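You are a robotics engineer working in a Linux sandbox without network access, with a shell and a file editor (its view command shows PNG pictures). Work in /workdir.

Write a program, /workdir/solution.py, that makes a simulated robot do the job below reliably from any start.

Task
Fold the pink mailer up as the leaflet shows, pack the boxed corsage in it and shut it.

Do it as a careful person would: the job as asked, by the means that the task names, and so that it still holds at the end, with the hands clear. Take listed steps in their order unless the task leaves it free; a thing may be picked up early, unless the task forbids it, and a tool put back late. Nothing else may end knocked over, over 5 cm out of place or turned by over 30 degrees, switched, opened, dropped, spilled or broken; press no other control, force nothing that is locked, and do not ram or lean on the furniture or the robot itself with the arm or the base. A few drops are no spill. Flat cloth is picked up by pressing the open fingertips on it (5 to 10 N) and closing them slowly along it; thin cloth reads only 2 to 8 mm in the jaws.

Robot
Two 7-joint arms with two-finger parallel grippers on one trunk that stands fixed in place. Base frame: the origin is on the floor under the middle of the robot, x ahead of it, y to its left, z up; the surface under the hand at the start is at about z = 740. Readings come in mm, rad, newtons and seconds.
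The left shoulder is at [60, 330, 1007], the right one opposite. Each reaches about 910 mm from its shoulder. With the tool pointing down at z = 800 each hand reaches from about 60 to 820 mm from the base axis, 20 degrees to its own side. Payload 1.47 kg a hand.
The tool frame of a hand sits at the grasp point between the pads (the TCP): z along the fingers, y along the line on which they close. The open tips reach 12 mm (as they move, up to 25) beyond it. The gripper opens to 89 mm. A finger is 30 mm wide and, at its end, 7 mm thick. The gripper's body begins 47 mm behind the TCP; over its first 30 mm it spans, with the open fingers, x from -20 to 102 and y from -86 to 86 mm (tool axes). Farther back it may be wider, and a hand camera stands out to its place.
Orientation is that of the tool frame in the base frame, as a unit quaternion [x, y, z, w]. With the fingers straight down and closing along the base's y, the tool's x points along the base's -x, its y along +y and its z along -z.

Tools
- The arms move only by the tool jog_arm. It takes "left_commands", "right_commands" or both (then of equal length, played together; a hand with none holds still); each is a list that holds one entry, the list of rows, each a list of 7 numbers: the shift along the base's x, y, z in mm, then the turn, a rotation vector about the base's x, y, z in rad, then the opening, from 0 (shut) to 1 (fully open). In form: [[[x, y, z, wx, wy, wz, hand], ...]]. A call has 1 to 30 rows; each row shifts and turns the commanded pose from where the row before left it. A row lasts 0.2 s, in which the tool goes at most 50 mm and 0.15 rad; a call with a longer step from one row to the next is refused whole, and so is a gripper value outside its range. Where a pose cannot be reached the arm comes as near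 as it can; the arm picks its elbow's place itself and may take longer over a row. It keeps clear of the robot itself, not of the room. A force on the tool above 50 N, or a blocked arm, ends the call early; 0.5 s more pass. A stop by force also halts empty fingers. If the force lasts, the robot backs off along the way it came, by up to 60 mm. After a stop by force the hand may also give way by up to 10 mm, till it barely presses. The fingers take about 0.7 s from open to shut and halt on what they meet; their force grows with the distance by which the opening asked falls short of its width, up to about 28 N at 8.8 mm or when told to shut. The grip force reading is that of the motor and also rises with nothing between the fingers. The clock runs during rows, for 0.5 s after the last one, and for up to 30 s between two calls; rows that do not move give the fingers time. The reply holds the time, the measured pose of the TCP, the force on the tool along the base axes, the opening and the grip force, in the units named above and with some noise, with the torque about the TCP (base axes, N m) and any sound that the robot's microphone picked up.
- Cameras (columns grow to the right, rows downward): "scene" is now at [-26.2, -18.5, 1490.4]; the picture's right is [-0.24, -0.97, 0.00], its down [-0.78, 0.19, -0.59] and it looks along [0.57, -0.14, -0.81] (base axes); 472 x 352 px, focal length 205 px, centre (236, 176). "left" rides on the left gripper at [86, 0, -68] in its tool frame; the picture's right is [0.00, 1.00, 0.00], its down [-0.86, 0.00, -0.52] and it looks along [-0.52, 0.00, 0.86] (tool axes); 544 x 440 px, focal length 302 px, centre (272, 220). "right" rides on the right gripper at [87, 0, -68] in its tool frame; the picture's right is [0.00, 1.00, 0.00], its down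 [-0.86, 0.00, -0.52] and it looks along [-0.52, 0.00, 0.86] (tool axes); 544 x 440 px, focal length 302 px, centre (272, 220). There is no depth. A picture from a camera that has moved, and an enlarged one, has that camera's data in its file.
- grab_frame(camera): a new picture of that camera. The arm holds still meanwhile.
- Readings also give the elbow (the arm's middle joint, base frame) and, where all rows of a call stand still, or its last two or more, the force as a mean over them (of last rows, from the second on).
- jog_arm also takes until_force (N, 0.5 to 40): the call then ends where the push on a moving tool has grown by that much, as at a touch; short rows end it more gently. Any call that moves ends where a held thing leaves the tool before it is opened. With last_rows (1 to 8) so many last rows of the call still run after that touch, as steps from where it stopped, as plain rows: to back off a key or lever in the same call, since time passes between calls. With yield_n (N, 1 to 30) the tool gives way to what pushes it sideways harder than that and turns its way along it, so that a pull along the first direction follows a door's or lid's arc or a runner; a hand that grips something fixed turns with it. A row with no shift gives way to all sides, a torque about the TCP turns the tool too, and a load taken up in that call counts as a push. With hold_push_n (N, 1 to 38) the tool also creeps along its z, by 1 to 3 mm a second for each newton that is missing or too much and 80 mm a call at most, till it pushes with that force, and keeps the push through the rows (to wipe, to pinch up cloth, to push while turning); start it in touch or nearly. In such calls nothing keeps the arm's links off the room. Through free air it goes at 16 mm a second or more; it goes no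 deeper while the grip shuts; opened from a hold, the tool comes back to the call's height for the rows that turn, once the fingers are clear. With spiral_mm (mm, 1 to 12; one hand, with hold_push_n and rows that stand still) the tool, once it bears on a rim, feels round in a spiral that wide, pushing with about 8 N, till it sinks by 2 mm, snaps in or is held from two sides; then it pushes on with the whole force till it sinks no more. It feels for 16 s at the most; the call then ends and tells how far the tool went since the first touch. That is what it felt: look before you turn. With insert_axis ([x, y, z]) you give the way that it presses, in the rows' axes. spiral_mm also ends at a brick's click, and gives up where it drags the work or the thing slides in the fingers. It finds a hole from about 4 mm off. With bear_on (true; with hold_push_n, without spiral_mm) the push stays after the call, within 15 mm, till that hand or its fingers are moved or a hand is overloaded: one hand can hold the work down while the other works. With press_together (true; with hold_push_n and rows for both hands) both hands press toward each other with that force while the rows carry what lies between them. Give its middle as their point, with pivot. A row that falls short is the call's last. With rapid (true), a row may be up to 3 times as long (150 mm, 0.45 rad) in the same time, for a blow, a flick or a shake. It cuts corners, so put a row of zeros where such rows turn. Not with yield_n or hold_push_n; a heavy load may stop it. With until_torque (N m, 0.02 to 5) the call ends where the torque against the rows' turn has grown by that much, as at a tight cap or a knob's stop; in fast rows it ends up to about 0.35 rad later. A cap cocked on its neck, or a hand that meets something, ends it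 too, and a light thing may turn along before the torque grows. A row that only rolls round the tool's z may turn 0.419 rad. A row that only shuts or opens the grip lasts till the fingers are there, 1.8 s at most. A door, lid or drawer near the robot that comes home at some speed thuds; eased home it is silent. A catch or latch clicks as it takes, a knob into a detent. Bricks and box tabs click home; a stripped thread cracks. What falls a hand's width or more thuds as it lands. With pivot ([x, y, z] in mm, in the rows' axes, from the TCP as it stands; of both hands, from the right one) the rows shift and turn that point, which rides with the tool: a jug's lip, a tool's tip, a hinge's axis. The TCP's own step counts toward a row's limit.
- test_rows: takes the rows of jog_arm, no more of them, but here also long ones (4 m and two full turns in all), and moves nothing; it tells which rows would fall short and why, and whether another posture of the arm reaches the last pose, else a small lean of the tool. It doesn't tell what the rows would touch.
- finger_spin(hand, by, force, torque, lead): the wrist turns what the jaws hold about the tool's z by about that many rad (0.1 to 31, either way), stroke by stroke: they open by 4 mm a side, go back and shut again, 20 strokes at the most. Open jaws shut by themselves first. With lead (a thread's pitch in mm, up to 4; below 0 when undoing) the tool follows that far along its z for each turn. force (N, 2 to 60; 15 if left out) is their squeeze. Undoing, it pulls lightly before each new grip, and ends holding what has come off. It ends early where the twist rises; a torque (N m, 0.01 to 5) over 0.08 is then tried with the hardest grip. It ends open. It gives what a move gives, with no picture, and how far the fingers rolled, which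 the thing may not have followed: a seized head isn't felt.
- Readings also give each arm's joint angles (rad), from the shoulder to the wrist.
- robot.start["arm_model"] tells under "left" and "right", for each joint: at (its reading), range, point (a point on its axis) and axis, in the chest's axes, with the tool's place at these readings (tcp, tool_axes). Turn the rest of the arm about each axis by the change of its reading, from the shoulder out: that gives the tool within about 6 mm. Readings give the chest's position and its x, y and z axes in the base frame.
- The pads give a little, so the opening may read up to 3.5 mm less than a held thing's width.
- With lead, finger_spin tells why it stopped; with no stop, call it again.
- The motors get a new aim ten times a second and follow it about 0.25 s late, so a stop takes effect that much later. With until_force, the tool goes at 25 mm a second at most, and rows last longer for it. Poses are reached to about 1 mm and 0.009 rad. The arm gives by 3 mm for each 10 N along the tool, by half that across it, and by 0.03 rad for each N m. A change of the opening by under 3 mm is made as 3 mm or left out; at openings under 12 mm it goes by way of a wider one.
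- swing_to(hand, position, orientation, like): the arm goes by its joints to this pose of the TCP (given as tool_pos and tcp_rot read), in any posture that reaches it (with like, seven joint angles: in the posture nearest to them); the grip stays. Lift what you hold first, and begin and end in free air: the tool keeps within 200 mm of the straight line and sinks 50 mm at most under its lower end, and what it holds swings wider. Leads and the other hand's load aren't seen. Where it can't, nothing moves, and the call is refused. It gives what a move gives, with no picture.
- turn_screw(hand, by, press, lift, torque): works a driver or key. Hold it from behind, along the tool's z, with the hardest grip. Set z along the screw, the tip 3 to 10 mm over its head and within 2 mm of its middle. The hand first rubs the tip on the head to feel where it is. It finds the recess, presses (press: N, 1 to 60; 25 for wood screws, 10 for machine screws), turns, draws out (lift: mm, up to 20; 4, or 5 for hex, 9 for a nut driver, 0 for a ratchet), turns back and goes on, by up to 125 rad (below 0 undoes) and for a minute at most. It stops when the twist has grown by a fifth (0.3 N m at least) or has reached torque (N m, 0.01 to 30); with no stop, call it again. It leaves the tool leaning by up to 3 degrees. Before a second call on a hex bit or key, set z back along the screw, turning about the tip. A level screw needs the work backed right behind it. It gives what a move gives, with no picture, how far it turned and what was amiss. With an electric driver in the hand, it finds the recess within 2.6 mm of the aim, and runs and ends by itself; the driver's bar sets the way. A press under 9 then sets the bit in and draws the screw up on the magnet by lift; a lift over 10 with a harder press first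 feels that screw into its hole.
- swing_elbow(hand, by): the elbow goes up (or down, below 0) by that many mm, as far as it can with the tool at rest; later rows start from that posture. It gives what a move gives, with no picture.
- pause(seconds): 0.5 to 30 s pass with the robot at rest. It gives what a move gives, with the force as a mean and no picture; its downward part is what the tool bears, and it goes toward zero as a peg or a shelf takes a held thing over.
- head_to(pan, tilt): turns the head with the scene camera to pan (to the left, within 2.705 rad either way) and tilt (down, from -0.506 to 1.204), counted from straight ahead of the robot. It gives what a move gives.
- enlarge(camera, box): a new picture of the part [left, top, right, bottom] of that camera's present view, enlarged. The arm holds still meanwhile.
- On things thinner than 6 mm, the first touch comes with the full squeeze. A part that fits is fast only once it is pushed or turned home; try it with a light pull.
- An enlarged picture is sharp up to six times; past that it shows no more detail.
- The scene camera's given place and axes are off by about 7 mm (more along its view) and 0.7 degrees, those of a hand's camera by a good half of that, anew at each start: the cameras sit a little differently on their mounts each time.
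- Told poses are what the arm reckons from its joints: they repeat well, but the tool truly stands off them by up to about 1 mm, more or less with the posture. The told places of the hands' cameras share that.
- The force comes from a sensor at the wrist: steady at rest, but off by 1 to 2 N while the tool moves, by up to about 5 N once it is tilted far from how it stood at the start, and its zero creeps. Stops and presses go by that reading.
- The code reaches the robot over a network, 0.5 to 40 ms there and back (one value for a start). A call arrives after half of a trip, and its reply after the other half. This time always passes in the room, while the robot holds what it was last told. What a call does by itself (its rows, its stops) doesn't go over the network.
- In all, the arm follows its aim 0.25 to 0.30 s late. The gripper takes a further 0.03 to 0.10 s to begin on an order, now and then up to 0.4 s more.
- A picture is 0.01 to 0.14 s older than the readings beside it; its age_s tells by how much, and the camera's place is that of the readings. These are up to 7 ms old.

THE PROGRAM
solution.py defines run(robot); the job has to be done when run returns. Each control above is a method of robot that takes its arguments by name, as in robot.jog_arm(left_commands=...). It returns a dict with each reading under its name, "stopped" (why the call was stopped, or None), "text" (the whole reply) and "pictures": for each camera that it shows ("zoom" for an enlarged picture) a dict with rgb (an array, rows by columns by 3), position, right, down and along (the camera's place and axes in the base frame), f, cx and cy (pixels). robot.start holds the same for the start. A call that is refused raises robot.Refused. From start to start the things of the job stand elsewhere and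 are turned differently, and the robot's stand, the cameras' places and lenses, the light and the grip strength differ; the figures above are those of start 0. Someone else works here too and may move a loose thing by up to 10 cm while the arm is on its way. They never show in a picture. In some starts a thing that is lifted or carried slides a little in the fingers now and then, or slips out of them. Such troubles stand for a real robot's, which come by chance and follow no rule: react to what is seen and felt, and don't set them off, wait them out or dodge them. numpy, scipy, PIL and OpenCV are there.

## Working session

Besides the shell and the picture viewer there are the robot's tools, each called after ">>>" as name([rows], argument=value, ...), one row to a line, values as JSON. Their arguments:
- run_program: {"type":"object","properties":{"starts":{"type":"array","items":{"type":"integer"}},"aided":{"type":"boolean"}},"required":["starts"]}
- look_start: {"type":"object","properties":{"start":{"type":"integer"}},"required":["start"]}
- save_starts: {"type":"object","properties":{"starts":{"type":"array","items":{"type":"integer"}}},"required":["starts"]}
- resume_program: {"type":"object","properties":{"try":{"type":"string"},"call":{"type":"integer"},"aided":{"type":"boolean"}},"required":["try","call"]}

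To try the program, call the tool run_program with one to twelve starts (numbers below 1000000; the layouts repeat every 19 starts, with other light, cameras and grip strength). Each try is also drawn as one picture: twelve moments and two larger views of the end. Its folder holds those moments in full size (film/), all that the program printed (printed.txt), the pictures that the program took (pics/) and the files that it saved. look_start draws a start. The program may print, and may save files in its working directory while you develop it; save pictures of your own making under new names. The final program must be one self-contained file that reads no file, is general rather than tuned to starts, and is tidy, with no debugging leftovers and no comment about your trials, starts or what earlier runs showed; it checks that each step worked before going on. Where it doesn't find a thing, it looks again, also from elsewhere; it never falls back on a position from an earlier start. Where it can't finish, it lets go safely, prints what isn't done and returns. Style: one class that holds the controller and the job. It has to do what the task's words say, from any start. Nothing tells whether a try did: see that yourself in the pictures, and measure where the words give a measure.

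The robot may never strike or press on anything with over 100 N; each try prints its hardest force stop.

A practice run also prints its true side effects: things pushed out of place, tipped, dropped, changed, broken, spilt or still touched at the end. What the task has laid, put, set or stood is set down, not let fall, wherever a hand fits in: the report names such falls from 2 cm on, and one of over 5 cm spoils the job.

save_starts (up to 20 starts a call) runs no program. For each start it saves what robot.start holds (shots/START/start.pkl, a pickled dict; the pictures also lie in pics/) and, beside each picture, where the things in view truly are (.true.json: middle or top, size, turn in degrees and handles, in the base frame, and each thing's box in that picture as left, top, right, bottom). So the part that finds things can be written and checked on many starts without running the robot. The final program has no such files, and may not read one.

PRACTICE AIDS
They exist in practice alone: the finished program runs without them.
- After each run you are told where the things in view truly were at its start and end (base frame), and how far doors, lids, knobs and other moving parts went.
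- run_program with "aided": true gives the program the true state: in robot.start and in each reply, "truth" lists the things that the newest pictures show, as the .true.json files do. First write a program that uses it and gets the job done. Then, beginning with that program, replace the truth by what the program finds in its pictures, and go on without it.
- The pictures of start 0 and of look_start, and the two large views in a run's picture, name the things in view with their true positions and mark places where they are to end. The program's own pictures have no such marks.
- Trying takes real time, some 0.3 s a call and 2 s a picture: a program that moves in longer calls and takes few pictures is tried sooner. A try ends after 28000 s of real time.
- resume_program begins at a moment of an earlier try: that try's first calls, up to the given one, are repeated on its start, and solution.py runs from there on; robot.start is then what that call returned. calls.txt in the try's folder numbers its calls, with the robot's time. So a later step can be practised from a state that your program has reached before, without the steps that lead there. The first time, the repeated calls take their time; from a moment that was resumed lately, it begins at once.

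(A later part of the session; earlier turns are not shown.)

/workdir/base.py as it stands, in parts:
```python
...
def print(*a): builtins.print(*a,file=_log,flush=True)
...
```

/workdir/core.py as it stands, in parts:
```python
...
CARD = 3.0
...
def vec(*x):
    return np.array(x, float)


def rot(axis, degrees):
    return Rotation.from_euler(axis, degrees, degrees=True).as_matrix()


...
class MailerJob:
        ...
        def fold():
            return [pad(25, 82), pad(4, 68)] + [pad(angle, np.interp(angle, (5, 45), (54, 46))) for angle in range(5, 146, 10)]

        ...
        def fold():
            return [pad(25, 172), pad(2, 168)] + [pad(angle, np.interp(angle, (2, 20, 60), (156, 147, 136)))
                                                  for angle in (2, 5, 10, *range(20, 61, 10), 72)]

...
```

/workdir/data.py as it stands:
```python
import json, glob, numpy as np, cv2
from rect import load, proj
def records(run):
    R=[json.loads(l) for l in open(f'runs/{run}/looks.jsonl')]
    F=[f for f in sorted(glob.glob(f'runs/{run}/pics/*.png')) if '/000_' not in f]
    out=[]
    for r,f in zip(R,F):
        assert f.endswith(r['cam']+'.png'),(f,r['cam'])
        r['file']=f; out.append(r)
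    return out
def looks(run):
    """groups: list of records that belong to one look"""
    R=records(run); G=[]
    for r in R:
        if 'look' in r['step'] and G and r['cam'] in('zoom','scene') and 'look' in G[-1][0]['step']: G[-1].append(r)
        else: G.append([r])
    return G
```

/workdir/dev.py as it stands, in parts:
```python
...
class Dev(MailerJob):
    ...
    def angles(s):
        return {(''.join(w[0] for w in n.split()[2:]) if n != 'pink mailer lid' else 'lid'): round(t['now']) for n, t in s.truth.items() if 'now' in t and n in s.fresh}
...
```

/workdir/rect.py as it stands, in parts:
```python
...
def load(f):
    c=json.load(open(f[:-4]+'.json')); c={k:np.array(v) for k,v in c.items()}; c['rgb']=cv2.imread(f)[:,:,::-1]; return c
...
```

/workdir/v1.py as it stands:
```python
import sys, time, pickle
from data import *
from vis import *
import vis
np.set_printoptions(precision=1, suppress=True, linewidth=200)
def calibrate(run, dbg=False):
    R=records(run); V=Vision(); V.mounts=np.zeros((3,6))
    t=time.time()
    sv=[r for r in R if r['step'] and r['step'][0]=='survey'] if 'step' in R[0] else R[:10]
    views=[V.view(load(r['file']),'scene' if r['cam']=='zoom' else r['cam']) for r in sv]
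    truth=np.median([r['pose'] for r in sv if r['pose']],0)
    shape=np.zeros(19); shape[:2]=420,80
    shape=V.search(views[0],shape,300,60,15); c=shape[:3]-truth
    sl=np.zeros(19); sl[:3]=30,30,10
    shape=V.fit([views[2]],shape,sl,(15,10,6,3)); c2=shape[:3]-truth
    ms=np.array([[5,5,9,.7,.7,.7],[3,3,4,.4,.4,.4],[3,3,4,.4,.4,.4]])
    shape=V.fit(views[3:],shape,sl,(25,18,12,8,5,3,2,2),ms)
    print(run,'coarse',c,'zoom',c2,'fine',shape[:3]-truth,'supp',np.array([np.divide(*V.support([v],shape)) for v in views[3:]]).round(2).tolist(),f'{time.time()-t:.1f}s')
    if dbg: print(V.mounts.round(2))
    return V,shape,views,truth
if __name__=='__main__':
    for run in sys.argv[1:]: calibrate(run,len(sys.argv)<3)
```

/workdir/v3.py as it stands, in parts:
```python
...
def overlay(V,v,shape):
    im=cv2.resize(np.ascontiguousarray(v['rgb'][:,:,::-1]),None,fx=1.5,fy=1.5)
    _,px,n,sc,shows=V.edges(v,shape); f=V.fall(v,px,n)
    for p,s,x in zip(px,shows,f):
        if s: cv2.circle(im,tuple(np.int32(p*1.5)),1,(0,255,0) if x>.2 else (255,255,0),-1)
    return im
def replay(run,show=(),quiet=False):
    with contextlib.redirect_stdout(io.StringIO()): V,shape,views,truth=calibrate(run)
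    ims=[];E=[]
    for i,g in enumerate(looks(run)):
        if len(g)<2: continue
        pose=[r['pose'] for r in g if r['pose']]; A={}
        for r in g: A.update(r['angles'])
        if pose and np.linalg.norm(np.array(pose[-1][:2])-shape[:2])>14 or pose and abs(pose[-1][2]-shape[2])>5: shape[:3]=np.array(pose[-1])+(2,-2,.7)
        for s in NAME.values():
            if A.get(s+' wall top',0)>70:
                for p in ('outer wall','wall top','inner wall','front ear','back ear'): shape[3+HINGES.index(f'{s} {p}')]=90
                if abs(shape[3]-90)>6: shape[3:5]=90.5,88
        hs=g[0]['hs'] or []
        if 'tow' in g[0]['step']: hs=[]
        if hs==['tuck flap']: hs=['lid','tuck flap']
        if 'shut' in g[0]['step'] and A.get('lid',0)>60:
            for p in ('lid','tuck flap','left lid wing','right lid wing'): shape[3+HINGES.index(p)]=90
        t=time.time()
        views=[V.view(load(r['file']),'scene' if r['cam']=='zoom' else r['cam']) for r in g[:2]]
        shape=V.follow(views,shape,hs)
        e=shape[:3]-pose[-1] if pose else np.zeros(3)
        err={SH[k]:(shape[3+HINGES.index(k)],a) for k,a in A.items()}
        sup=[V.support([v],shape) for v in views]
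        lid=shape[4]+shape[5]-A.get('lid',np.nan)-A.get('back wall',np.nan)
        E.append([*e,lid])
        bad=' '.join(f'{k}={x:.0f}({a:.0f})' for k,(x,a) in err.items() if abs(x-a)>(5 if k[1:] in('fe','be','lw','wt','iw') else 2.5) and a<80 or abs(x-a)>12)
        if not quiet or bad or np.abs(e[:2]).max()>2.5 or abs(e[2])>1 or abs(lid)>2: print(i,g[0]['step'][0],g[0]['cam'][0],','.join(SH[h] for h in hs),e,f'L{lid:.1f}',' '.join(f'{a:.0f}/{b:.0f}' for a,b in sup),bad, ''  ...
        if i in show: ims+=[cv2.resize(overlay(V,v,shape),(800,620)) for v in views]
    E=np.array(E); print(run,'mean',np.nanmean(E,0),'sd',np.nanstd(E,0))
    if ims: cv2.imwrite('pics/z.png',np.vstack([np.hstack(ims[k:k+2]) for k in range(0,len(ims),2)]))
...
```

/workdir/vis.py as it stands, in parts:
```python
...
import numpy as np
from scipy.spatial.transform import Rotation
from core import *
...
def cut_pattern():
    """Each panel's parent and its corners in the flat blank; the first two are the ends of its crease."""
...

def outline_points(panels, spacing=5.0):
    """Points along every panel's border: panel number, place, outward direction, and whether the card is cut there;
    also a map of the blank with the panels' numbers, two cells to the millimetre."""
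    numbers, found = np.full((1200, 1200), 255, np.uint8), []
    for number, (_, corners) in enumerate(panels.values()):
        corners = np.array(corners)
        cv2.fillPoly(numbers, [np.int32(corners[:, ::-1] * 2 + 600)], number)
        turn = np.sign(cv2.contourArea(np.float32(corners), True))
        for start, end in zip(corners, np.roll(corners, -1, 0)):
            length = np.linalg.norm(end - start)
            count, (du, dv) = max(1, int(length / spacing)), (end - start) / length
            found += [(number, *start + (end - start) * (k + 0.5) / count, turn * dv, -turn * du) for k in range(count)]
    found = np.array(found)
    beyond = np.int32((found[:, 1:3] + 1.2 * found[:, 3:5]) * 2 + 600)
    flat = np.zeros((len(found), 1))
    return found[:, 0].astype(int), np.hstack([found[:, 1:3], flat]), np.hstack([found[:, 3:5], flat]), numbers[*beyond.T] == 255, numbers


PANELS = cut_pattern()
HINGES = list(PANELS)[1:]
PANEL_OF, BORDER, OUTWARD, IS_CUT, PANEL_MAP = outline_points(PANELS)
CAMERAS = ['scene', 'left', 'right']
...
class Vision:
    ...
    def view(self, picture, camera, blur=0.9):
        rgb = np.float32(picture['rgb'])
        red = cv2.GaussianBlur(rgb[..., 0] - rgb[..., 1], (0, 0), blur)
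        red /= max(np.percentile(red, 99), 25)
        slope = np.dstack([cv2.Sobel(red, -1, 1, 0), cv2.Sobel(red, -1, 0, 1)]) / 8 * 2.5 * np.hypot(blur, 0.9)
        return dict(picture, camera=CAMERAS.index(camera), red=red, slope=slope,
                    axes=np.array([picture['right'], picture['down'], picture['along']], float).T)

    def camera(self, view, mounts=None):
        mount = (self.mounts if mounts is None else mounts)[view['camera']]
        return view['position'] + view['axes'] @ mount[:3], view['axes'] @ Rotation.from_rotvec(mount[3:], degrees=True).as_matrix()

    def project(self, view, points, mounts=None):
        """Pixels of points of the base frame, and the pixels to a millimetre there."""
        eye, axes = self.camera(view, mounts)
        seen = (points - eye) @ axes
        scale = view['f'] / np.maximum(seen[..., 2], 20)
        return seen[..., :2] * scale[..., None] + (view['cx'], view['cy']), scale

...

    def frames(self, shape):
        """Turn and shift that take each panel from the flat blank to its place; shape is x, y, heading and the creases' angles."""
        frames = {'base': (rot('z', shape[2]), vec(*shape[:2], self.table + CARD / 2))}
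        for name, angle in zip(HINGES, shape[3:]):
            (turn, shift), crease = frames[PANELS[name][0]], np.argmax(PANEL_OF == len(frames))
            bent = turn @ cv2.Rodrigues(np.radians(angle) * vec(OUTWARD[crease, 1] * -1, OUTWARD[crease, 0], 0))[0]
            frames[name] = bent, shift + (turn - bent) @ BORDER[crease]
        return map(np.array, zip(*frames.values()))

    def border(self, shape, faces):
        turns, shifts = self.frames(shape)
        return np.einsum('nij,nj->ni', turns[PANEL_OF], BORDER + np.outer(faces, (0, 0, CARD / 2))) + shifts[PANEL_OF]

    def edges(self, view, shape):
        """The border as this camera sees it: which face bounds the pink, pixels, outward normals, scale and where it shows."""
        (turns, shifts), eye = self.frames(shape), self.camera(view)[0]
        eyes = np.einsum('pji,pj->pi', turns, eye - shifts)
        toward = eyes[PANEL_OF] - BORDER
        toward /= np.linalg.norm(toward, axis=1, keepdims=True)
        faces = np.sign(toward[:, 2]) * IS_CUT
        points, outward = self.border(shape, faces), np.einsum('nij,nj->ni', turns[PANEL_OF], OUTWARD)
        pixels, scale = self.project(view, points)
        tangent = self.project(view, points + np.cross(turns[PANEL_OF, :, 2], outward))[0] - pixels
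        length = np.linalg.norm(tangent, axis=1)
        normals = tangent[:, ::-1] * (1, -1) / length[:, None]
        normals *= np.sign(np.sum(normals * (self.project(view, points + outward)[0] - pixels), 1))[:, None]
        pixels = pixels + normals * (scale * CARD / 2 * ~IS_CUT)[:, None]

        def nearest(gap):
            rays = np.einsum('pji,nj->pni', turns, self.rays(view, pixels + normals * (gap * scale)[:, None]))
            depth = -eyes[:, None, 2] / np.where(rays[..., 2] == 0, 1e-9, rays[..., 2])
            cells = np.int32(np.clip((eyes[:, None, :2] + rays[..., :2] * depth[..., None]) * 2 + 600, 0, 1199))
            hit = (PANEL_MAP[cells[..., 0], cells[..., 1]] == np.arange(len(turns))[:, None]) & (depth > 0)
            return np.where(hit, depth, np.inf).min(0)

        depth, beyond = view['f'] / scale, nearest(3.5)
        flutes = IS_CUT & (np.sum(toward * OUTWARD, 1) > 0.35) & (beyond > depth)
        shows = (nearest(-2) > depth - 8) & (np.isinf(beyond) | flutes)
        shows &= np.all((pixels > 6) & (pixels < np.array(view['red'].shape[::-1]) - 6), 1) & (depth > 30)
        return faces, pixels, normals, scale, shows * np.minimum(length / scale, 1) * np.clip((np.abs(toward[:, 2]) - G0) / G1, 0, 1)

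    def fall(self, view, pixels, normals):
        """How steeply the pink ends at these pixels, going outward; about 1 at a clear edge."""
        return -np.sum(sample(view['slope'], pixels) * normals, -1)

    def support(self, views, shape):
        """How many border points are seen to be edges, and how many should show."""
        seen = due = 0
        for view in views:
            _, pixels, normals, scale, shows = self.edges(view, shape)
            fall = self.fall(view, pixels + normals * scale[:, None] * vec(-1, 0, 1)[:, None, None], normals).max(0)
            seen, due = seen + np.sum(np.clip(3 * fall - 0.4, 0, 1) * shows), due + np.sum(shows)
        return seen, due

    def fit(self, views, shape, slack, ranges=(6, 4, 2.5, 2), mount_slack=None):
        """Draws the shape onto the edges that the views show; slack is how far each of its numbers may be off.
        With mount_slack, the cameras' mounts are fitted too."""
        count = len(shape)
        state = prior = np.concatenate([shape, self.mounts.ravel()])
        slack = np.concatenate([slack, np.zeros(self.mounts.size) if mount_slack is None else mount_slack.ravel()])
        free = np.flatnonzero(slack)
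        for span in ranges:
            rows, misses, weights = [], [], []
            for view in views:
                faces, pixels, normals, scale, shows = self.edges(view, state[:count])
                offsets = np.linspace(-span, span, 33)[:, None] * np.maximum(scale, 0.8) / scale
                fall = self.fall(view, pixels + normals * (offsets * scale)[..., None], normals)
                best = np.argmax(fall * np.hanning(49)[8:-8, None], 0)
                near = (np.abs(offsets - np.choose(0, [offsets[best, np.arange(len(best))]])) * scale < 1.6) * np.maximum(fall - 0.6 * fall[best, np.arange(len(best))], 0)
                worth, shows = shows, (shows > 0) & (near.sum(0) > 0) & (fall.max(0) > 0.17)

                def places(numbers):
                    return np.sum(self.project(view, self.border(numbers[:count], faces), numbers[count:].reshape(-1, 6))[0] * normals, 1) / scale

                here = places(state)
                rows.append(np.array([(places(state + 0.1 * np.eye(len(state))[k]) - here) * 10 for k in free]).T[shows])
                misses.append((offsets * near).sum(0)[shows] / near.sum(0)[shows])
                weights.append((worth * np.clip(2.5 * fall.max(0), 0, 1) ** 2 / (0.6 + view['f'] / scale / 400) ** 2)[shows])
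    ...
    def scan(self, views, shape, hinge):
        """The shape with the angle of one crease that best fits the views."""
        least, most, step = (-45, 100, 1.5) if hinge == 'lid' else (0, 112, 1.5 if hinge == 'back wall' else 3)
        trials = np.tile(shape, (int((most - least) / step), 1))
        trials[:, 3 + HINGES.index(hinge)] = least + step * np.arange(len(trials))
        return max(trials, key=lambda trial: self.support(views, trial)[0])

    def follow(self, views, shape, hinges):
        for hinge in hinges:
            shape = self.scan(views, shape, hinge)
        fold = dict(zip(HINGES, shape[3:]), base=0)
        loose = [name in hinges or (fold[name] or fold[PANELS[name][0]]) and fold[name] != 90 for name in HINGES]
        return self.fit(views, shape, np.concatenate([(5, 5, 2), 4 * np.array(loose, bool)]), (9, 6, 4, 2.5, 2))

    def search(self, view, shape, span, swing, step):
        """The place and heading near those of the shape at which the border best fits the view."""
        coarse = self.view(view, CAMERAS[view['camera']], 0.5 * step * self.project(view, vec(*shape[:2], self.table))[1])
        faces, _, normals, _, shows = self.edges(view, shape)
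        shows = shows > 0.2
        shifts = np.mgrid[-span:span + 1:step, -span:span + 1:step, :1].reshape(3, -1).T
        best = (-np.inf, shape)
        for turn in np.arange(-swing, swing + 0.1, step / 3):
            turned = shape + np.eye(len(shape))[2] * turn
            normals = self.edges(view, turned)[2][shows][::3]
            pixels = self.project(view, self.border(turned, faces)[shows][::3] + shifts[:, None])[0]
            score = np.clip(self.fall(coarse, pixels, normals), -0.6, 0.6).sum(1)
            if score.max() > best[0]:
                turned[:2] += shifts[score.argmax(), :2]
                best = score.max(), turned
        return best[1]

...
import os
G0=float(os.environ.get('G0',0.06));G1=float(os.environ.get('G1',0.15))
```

View /workdir/pics/z.png

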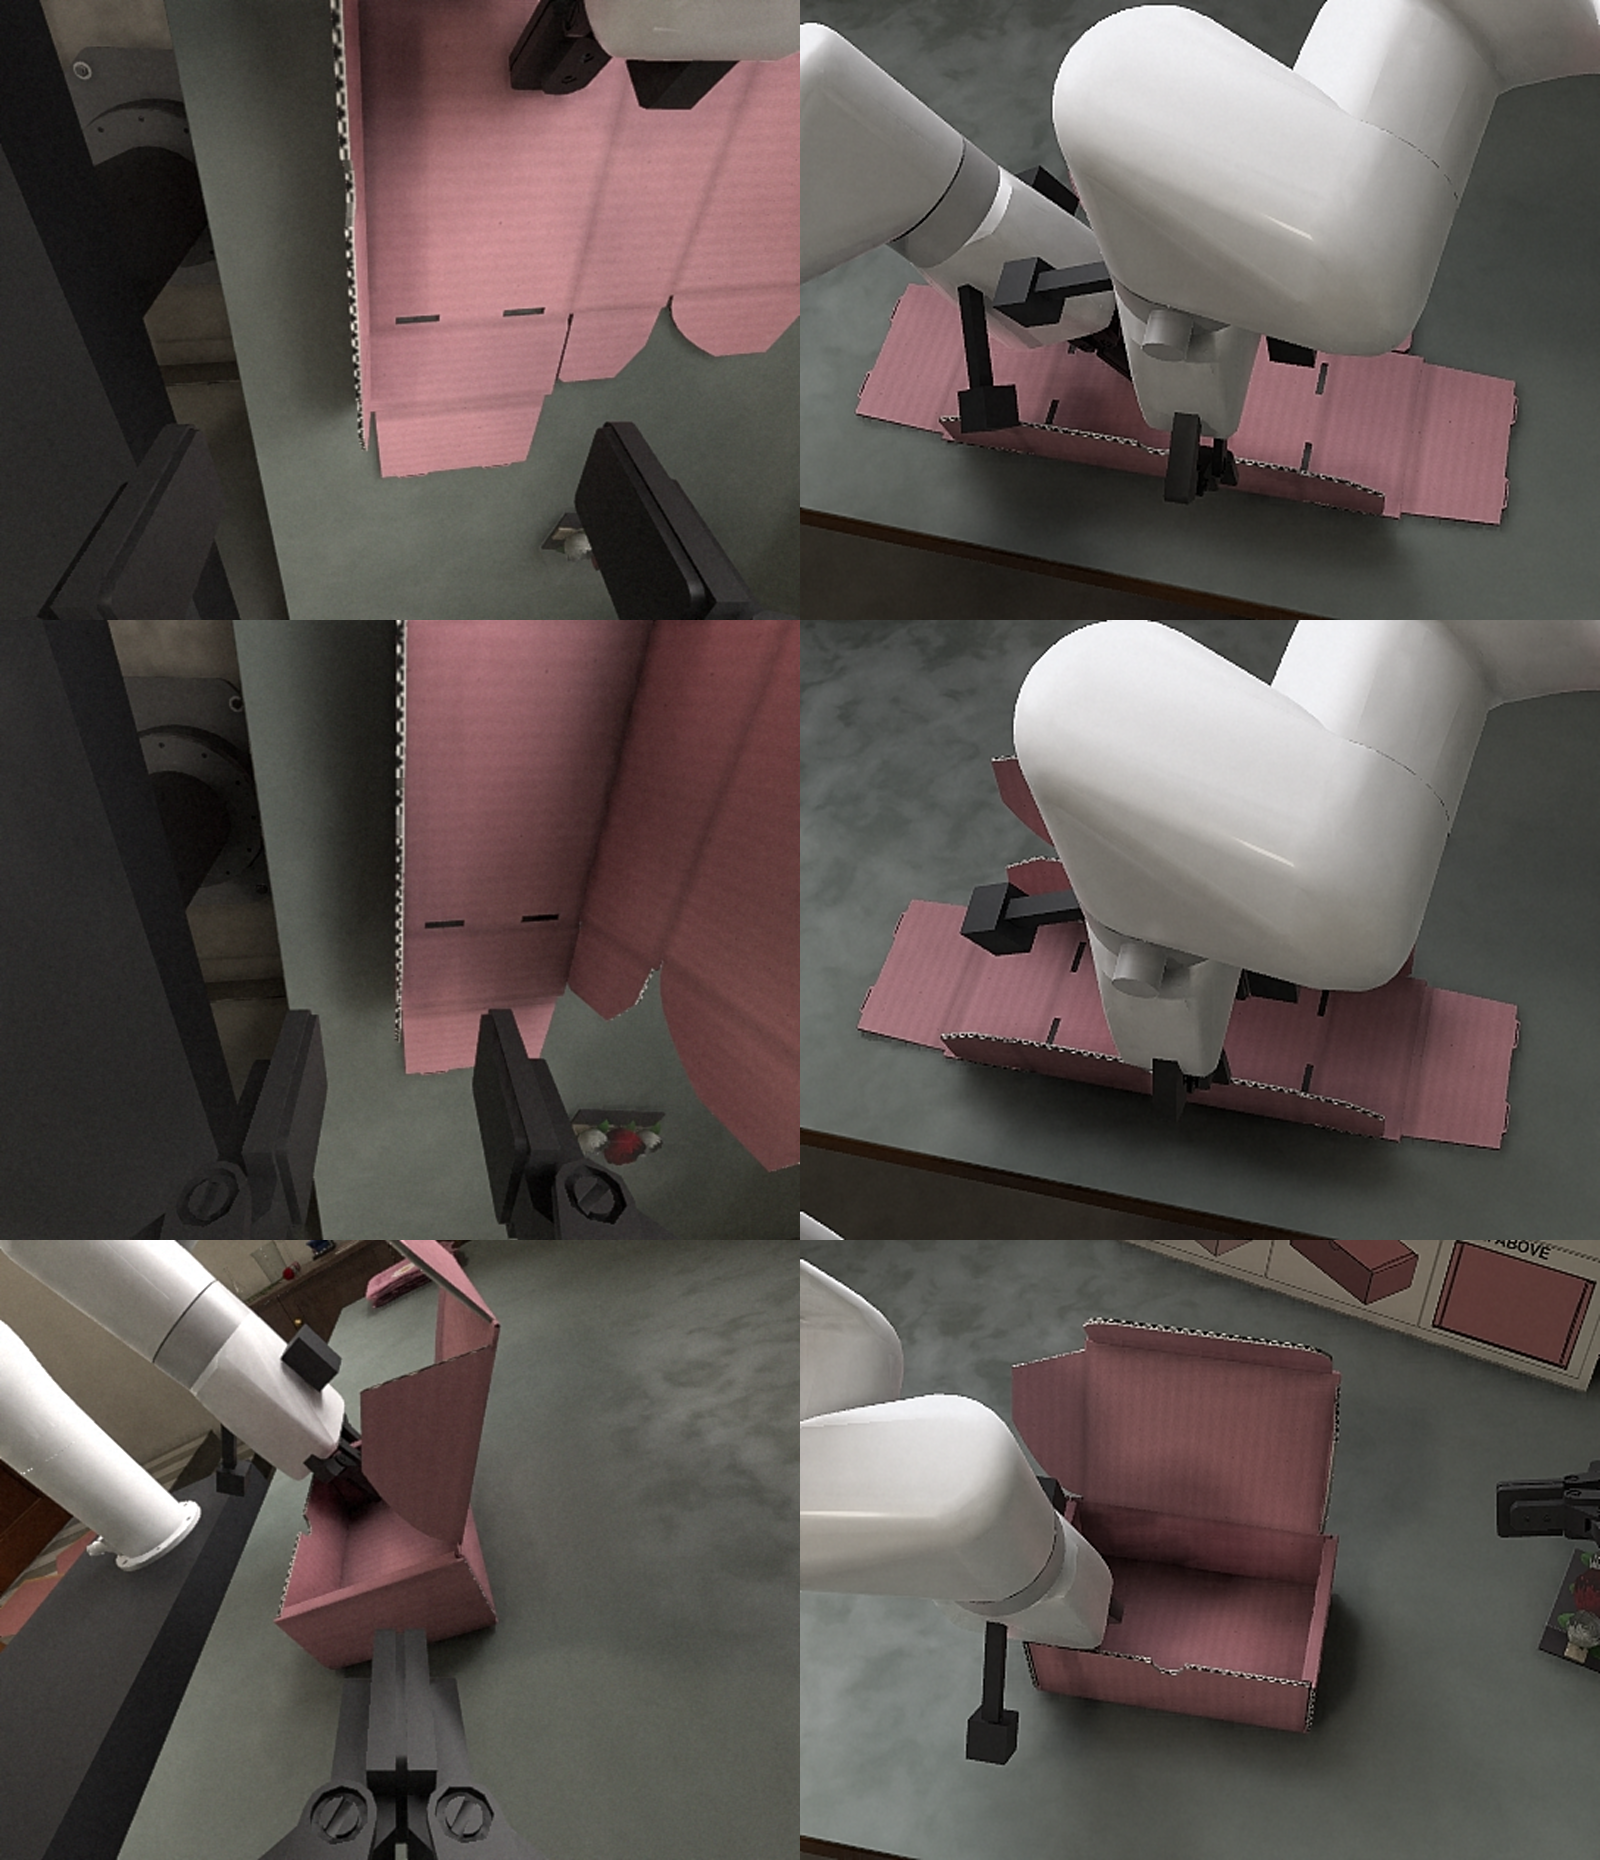

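```bash
cd /workdir && cp vis.py vis_v1.py && python3 - <<'E'
s=open('vis.py').read()
a=s.index("def outline_points"); b=s.index("PANELS = cut_pattern()")
s=s[:a]+'''def outline_points(panels, spacing=5.0):
    """Points along every panel's border: panel number, place and outward direction. Where the card is cut they lie on both
    of its faces, at a crease in its middle. Also gives a map of the blank with the panels' numbers, two cells to the millimetre."""
    numbers, found = np.full((1200, 1200), 255, np.uint8), []
    for number, (_, corners) in enumerate(panels.values()):
        corners = np.array(corners)
        cv2.fillPoly(numbers, [np.int32(corners[:, ::-1] * 2 + 600)], number)
        turn = np.sign(cv2.contourArea(np.float32(corners), True))
        for start, end in zip(corners, np.roll(corners, -1, 0)):
            length = np.linalg.norm(end - start)
            count, (du, dv) = max(1, int(length / spacing)), (end - start) / length
            found += [(number, *start + (end - start) * (k + 0.5) / count, 0, turn * dv, -turn * du, 0) for k in range(count)]
    found = np.array(found)
    cut = numbers[tuple(np.int32((found[:, 1:3] + 1.2 * found[:, 4:6]) * 2 + 600).T)] == 255
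    face = np.eye(7)[3] * CARD / 2
    found = np.vstack([found[~cut], found[cut] + face, found[cut] - face])
    return found[:, 0].astype(int), found[:, 1:4], found[:, 4:], numbers


'''+s[b:]
s=s.replace("PANEL_OF, BORDER, OUTWARD, IS_CUT, PANEL_MAP = outline_points(PANELS)","PANEL_OF, BORDER, OUTWARD, PANEL_MAP = outline_points(PANELS)")
a=s.index("    def frames("); b=s.index("    def fall(")
s=s[:a]+'''    def frames(self, shape):
        """Turn and shift that take each panel from the flat blank to its place; shape is x, y, heading and the creases' angles."""
        frames = {'base': (rot('z', shape[2]), vec(*shape[:2], self.table + CARD / 2))}
        for name, angle in zip(HINGES, shape[3:]):
            (turn, shift), crease = frames[PANELS[name][0]], vec(*PANELS[name][1][0], 0)
            outward = OUTWARD[np.argmax(PANEL_OF == len(frames))]
            bent = turn @ cv2.Rodrigues(np.radians(angle) * vec(-outward[1], outward[0], 0))[0]
            frames[name] = bent, shift + (turn - bent) @ crease
        return map(np.array, zip(*frames.values()))

    def border(self, shape):
        turns, shifts = self.frames(shape)
        return np.einsum('nij,nj->ni', turns[PANEL_OF], BORDER) + shifts[PANEL_OF]

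    def edges(self, view, shape):
        """The border as this camera sees it: pixels, normals that point away from the pink, scale, and how well each point shows."""
        (turns, shifts), eye, points = self.frames(shape), self.camera(view)[0], self.border(shape)
        eyes = np.einsum('pji,pj->pi', turns, eye - shifts)
        toward = eyes[PANEL_OF] - BORDER
        toward /= np.linalg.norm(toward, axis=1, keepdims=True)
        face = np.sign(BORDER[:, 2])
        flutes = (face != 0) & (np.sum(toward * OUTWARD, 1) > 0.35)
        outward, up = np.einsum('nij,nj->ni', turns[PANEL_OF], OUTWARD), turns[PANEL_OF, :, 2]
        pixels, scale = self.project(view, points)
        tangent = self.project(view, points + np.cross(up, outward))[0] - pixels
        length = np.linalg.norm(tangent, axis=1)
        normals = tangent[:, ::-1] * (1, -1) / length[:, None]
        away = self.project(view, points + np.where(flutes[:, None], -face[:, None] * up, outward))[0] - pixels
        normals *= np.sign(np.sum(normals * away, 1))[:, None]
        pixels = pixels + normals * (scale * CARD / 2 * (face == 0))[:, None]

        def nearest(gap):
            rays = np.einsum('pji,nj->pni', turns, self.rays(view, pixels + normals * (gap * scale)[:, None]))
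            depth = -eyes[:, None, 2] / np.where(rays[..., 2] == 0, 1e-9, rays[..., 2])
            cells = np.int32(np.clip((eyes[:, None, :2] + rays[..., :2] * depth[..., None]) * 2 + 600, 0, 1199))
            hit = (PANEL_MAP[cells[..., 0], cells[..., 1]] == np.arange(len(turns))[:, None]) & (depth > 0)
            return np.where(hit, depth, np.inf).min(0)

        depth, within, beyond = view['f'] / scale, nearest(-2.5), nearest(3.5)
        shows = np.isfinite(within) & (within > depth - 12) & np.where(flutes, beyond > depth - 12, np.isinf(beyond) & (face * toward[:, 2] >= 0))
        shows &= np.all((pixels > 6) & (pixels < np.array(view['red'].shape[::-1]) - 6), 1) & (depth > 30)
        crowded = (cdist(pixels[shows], pixels[flutes]) < 4 * scale[flutes]) & (depth[shows, None] > depth[flutes] + 15)
        shows[shows] = ~crowded.any(1)
        return pixels, normals, scale, shows * np.minimum(length / scale, 1)

'''+s[b:]
s=s.replace("from scipy.spatial.transform","from scipy.spatial.distance import cdist\nfrom scipy.spatial.transform")
s=s.replace("_, pixels, normals, scale, shows = self.edges","pixels, normals, scale, shows = self.edges")
s=s.replace("faces, pixels, normals, scale, shows = self.edges","pixels, normals, scale, shows = self.edges")
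s=s.replace("self.border(numbers[:count], faces)","self.border(numbers[:count])")
s=s.replace("faces, _, normals, _, shows = self.edges(view, shape)\n        shows = shows > 0.2","shows = self.edges(view, shape)[3] > 0.2")
s=s.replace("self.edges(view, turned)[2][shows]","self.edges(view, turned)[1][shows]").replace("self.border(turned, faces)","self.border(turned)")
s=s.replace("""                best = np.argmax(fall * np.hanning(49)[8:-8, None], 0)
                near = (np.abs(offsets - np.choose(0, [offsets[best, np.arange(len(best))]])) * scale < 1.6) * np.maximum(fall - 0.6 * fall[best, np.arange(len(best))], 0)
""","""                best = np.argmax(fall * np.hanning(49)[8:-8, None], 0), np.arange(len(scale))
                near = (np.abs(offsets - offsets[best]) * scale < 1.6) * np.maximum(fall - 0.6 * fall[best], 0)
""")
open('vis.py','w').write(s)
s=open('v3.py').read()
s=s.replace("_,px,n,sc,shows=","px,n,sc,shows=")
open('v3.py','w').write(s)
E
python3 -c "
from vis import *
for k,n in enumerate(PANELS):
    i=np.argmax(PANEL_OF==k); print(n,BORDER[i],OUTWARD[i],PANELS[n][1][:2])
print(len(BORDER))"
(python3 v3.py q 081_start24 081_start10 081_start14 081_start37 > o1.txt 2>&1 &  python3 v3.py q 080_start0 080_start7 080_start11 080_start17 > o2.txt 2>&1; wait); cat o1.txt o2.txt
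```

```text
base [-56.5        -85.64324324   0.        ] [-1.  0.  0.] [(-56.5, -93.2), (-56.5, 93.2)]
front wall [-56.5        -87.33142857   0.        ] [ 1. -0.  0.] [(-56.5, -89.9), (-56.5, 89.9)]
back wall [ 56.5        -87.33142857   0.        ] [-1.  0.  0.] [(56.5, -89.9), (56.5, 89.9)]
lid [115.5    -79.4375   0.    ] [-1.  0.  0.] [(115.5, -82.0), (115.5, 82.0)]
tuck flap [225.         -75.48387097   0.        ] [-1.  0.  0.] [(225, -78), (225, 78)]
left front ear [-111.005   89.9      0.   ] [ 0. -1.  0.] [(-113.7, 89.9), (-59.8, 89.9)]
left back ear [111.005  89.9     0.   ] [-0. -1.  0.] [(113.7, 89.9), (59.8, 89.9)]
left outer wall [-55.47826087  93.2          0.        ] [ 0. -1.  0.] [(-58, 93.2), (58, 93.2)]
left wall top [-51.9047619 152.4         0.       ] [ 0. -1.  0.] [(-54.5, 152.4), (54.5, 152.4)]
left inner wall [-51.9047619 159.1         0.       ] [ 0. -1.  0.] [(-54.5, 159.1), (54.5, 159.1)]
left lid wing [121.  82.   0.] [ 0. -1.  0.] [(118.5, 82.0), (218.5, 82.0)]
right front ear [-111.005  -89.9      0.   ] [-0.  1.  0.] [(-113.7, -89.9), (-59.8, -89.9)]
right back ear [111.005 -89.9     0.   ] [0. 1. 0.] [(113.7, -89.9), (59.8, -89.9)]
right outer wall [-55.47826087 -93.2          0.        ] [-0.  1.  0.] [(-58, -93.2), (58, -93.2)]
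right wall top [ -51.9047619 -152.4          0.       ] [-0.  1.  0.] [(-54.5, -152.4), (54.5, -152.4)]
right inner wall [ -51.9047619 -159.1          0.       ] [-0.  1.  0.] [(-54.5, -159.1), (54.5, -159.1)]
right lid wing [121. -82.   0.] [-0.  1.  0.] [(118.5, -82.0), (218.5, -82.0)]
1479
23 back_over r bw [-0.4 -0.  -0.4] L-0.6 108/109 290/430 tf=-3(2) 
24 tow r  [ 0.  -0.2 -0.6] L0.4 89/105 205/429 tf=-3(2) 
25 tow r  [ 0.1 -0.2 -0.5] L0.7 89/103 232/432 tf=-3(2) 
26 hold r  [ 0.1 -0.9 -0.3] Lnan 83/88 315/431 tf=-2(2) 
47 wing r rlw [-0.6  0.1 -0.7] L-0.4 141/303 270/428 rlw=104(85) 
49 wing l lid [-0.3 -2.5 -0.2] L0.8 186/327 234/381 lid=-24(-27) 
50 wing l llw [-0.3 -2.9  0.2] L0.4 165/295 220/367  
61 shut r lid [ 0.  11.3 -0.3] L-0.8 72/111 159/364  
081_start24 mean [-0.1 -0.1 -0.2 -0.2] sd [0.4 1.9 0.2 0.5]
21 back_over r bw [ 1.7  0.1 -0. ] L-1.9 99/105 341/430 lid=4(7) 
42 tuck r lid,tf [ 1.1 -1.7 -0.3] L1.1 46/81 265/398 lid=-12(-16) 
081_start10 mean [ 1.3 -0.3 -0.  -0.2] sd [0.4 0.6 0.2 0.7]
15 front_wall r fw [ 0.8 -2.   0.2] L0.0 151/221 193/476 fw=99(82) 
21 back_over r bw [ 2.  -1.  -0.2] L-1.7 109/110 318/436 lid=4(8) 
24 hold r  [ 2.7 -0.4 -0.1] Lnan 83/87 327/432  
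29 ears r  [ 2.5 -0.3 -0.3] Lnan 148/199 281/439  
36 lid_back l lid [ 2.7 -2.2 -0.4] L-0.6 129/219 211/392  
37 lid_back l lid [ 3.4 -2.7 -0.6] L1.1 146/239 213/407  
38 side_wall l liw [ 1.5 -2.8 -0.4] L-1.0 139/201 236/408 liw=6(-0) 
42 tuck r lid,tf [ 3.  -3.7 -0. ] L1.9 43/76 217/399 lid=-11(-16) 
45 wing r rlw [ 1.2  0.6 -0.1] L0.2 139/297 257/428 rlw=103(84) 
46 take_wall r  [ 2.7  0.8 -0. ] Lnan 82/212 248/426 rlw=100(84) 
47 wing l lid [ 1.4 -2.5  0.1] L1.0 176/321 205/424 lid=-23(-27) rlw=99(84) 
48 wing l llw [ 1.5 -2.4  0.2] L0.9 141/286 192/415 tf=54(57) rlw=99(84) 
58 shut r lid [ 2.7 -0.3 -0.2] L-0.1 195/258 255/364  
081_start14 mean [ 1.9 -0.9 -0.2 -0.1] sd [0.6 1.  0.2 0.7]
22 back_over r bw [1.3 0.5 0.2] L-2.0 102/111 295/431 tf=-2(2) lid=3(8) 
43 tuck r lid,tf [ 0.4 -0.4  0.3] L1.0 46/80 249/399 lid=-12(-16) 
081_start37 mean [ 0.9  0.1  0.2 -0.2] sd [0.5 0.8 0.2 0.7]
19 back_wall r bw [-0.8  1.2 -0.1] L-1.5 113/139 378/447 lid=8(12) 
23 back_over r bw [-0.5  0.6  0. ] L-2.6 150/154 366/428 tf=11(2) 
24 tow r  [-0.5  1.1  0. ] L-2.1 83/106 328/428 tf=7(2) 
25 tow r  [-0.7  1.1 -0.1] L-0.5 85/105 270/427 tf=7(2) 
26 hold r  [-0.2  0.3  0.1] L-1.4 84/87 335/430 tf=5(2) 
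30 straddle l  [-0.3 -2.8 -0.2] Lnan 150/184 268/436  
38 lid_back l lid [ 0.3 -4.4  0.2] L-1.1 151/216 193/389 tf=4(0) 
39 lid_back l lid [ 0.5 -3.3  0.1] L1.8 166/240 215/405 lid=-12(-16) 
40 side_wall l liw [ 2.  -3.6  0.6] L1.0 165/200 215/404 liw=5(0) 
41 side_wall l liw [-0.4 -2.7 -0.3] Lnan 93/130 213/403  
42 side_wall l low [ 1.  -4.8  0.2] L0.7 162/211 162/399 lid=-13(-16) 
43 side_wall l  [ 0.3 -5.1  0.2] L0.1 167/209 171/398  
080_start0 mean [-0.4 -0.2  0.  -0.5] sd [0.8 2.1 0.2 1. ]
080_start7 mean [-0.1 -1.1  0.   0. ] sd [0.5 0.3 0.1 0. ]
21 back_over r bw [-0.4  0.1 -0.1] L-1.4 108/111 334/429 lid=5(8) tf=-2(2) 
22 tow r  [-0.6  0.4 -0.1] L-0.3 68/106 239/428 tf=-2(2) 
23 tow r  [-0.3  0.5  0.2] L0.2 64/105 305/430 tf=-2(2) 
42 tuck r lid,tf [-0.4 -1.5 -0.1] L0.8 47/77 245/391 lid=-13(-15) 
45 wing r rlw [-0.5  1.4 -0.5] L0.0 127/299 257/426 rlw=103(86) 
46 take_wall r  [0.5 1.3 0.3] Lnan 75/211 257/430 rlw=101(86) 
47 wing l lid [-1.6 -1.4  0.2] L0.7 167/323 223/424 lid=-23(-26) rlw=98(86) 
080_start11 mean [-0.3  0.1  0.  -0.1] sd [0.4 0.9 0.2 0.5]
22 back_over r bw [-0.1  0.1  0.2] L-1.6 102/106 325/431 lid=4(8) 
42 side_wall l  [-0.  -2.9  0.3] L0.2 175/213 217/396  
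43 tuck r lid,tf [ 0.1 -0.5  0.2] L1.8 39/76 245/390 lid=-11(-15) 
54 pack r  [0.3 1.4 0. ] L-6.6 63/214 216/373 rwt=90(79) 
55 steady l  [-0.4 -2.4 -0. ] L0.2 288/421 208/367 rwt=90(79) tf=54(57) 
56 shut r lid [ 0.1 -0.1  0.2] L0.2 171/257 242/362 rwt=90(79) 
57 shut r lid [0.2 0.5 0.3] L-1.3 84/113 237/381 rwt=90(79) 
080_start17 mean [-0.4 -0.3  0.3 -0.2] sd [0.5 1.1 0.1 1.3]
```

```bash
cd /workdir && python3 - <<'E'
s=open('vis.py').read()
s=s.replace('''shape is x, y, heading and the creases' angles."""
        frames = {'base': (rot('z', shape[2]), vec(*shape[:2], self.table + CARD / 2))}
        for name, angle in zip(HINGES, shape[3:]):''','''shape is x, y, heading, roll, pitch, rise and the creases' angles."""
        frames = {'base': (rot('ZXY', shape[2:5]), vec(*shape[:2], self.table + CARD / 2 + shape[5]))}
        for name, angle in zip(HINGES, shape[6:]):''')
s=s.replace("trials[:, 3 + HINGES","trials[:, 6 + HINGES").replace("zip(HINGES, shape[3:]), base=0","zip(HINGES, shape[6:]), base=0")
s=s.replace("""        return self.fit(views, shape, np.concatenate([(5, 5, 2), 4 * np.array(loose, bool)]), (9, 6, 4, 2.5, 2))""",
"""        rocks = vec(T0, T1, T2) * (fold['right wall top'] == 90)
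        return self.fit(views, shape, np.concatenate([(5, 5, 2), rocks, 4 * np.array(loose, bool)]), (9, 6, 4, 2.5, 2))""")
s=s.replace("""        for hinge in hinges:
            shape = self.scan""","""        shape = shape.copy(); shape[3:6] = 0
        for hinge in hinges:
            shape = self.scan""")
s=s[:s.index("G0=float")]+"T0,T1,T2=[float(x) for x in os.environ.get('T','0.7 0.4 0.7').split()]\n"
open('vis.py','w').write(s)
s=open('v3.py').read()
s=s.replace("shape[3+","shape[6+").replace("abs(shape[3]-90)>6: shape[3:5]","abs(shape[6]-90)>6: shape[6:8]").replace("shape[4]+shape[5]","shape[7]+shape[8]").replace("f'L{lid:.1f}',","f'L{lid:.1f}',shape[3:6] if shape[3] else '',")
s=s.replace("        t=time.time()\n        views=","        if i in prof:\n            views=[V.view(load(r['file']),'scene' if r['cam']=='zoom' else r['cam']) for r in g[:2]]\n            for a in range(66,110,2):\n                q=shape.copy(); q[6+HINGES.index(hs[-1])]=a; print(a,np.array([V.support([v],q) for v in views]).ravel())\n        t=time.time()\n        views=")
s=s.replace("def replay(run,show=(),quiet=False):","def replay(run,show=(),quiet=False,prof=()):")
open('v3.py','w').write(s)
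s=open('v1.py').read()
s=s.replace("np.zeros(19)","np.zeros(22)")
open('v1.py','w').write(s)
E
python3 -c "
from v3 import *
replay('081_start14',[15,42,45],True,[15,45])"
```

```text
66 [ 83.  130.3 182.  453. ]
68 [ 83.  129.8 185.7 459.9]
70 [ 83.  129.6 193.3 472.2]
72 [ 83.  129.4 193.9 472.3]
74 [ 83.  128.2 196.9 474.3]
76 [ 83.  127.8 199.7 474.5]
78 [ 83.  126.7 202.4 474.1]
80 [ 85.3 122.3 231.4 474.4]
82 [106.8 119.3 240.  473.9]
84 [107.  119.  226.5 474.1]
86 [ 82.2 119.6 202.6 474.4]
88 [ 81.1 119.6 194.3 474.6]
90 [ 90.7 150.3 194.5 474.9]
92 [147.5 215.9 194.1 475.1]
94 [153.5 224.2 193.  475.4]
96 [156.2 226.9 192.6 475.7]
98 [157.1 227.3 192.3 475.9]
100 [156.4 226.9 192.8 476.2]
102 [154.3 225.3 193.7 476.5]
104 [153.7 225.2 194.  476.7]
106 [152.1 223.9 193.4 477. ]
108 [150.4 223.3 192.5 477.2]
15 front_wall r fw [ 0.8 -2.   0.2] L0.0  151/221 193/476 fw=99(82) 
21 back_over r bw [ 2.  -1.  -0.2] L-1.7  109/110 318/436 lid=4(8) 
24 hold r  [ 2.7 -0.4 -0.1] Lnan  83/87 327/432  
29 ears r  [ 2.5 -0.3 -0.3] Lnan  148/199 281/439  
42 tuck r lid,tf [ 2.8 -4.3 -0.1] L0.8 [-0.6 -0.1  0.6] 45/77 220/401 lid=-13(-16) 
66 [102.2 303.1 161.4 377.8]
68 [102.5 303.2 161.5 377.6]
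70 [102.3 303.3 161.6 377.4]
72 [100.4 301.4 162.5 377.6]
74 [ 99.9 300.5 162.7 378.1]
76 [ 99.3 299.4 162.9 377.3]
78 [ 99.8 299.4 163.9 378.2]
80 [100.3 299.4 165.2 379.3]
82 [101.7 298.5 170.6 377.9]
84 [103.8 298.5 177.8 379.6]
86 [106.5 296.4 178.1 377.5]
88 [107.1 296.4 177.7 379.8]
90 [107.2 296.4 168.1 379.4]
92 [107.1 296.4 172.6 394.4]
94 [106.8 297.3 190.2 416.8]
96 [107.  298.2 190.3 419.5]
98 [107.9 300.1 190.4 422.2]
100 [107.8 300.  190.4 425.8]
102 [106.1 299.  190.3 426.1]
104 [105.2 301.9 190.1 427. ]
106 [106.1 303.7 189.9 427.3]
108 [106.1 303.7 189.8 427.5]
46 take_wall r  [ 2.5  0.3 -0.1] Lnan [-0.5 -0.1  0.3] 95/214 233/377  
58 shut r lid [ 2.8 -0.4 -0.2] L0.1 [ 0.1  0.1 -0.3] 195/258 255/365  
081_start14 mean [ 1.8 -0.7 -0.2 -0.1] sd [0.5 0.8 0.1 0.6]
```

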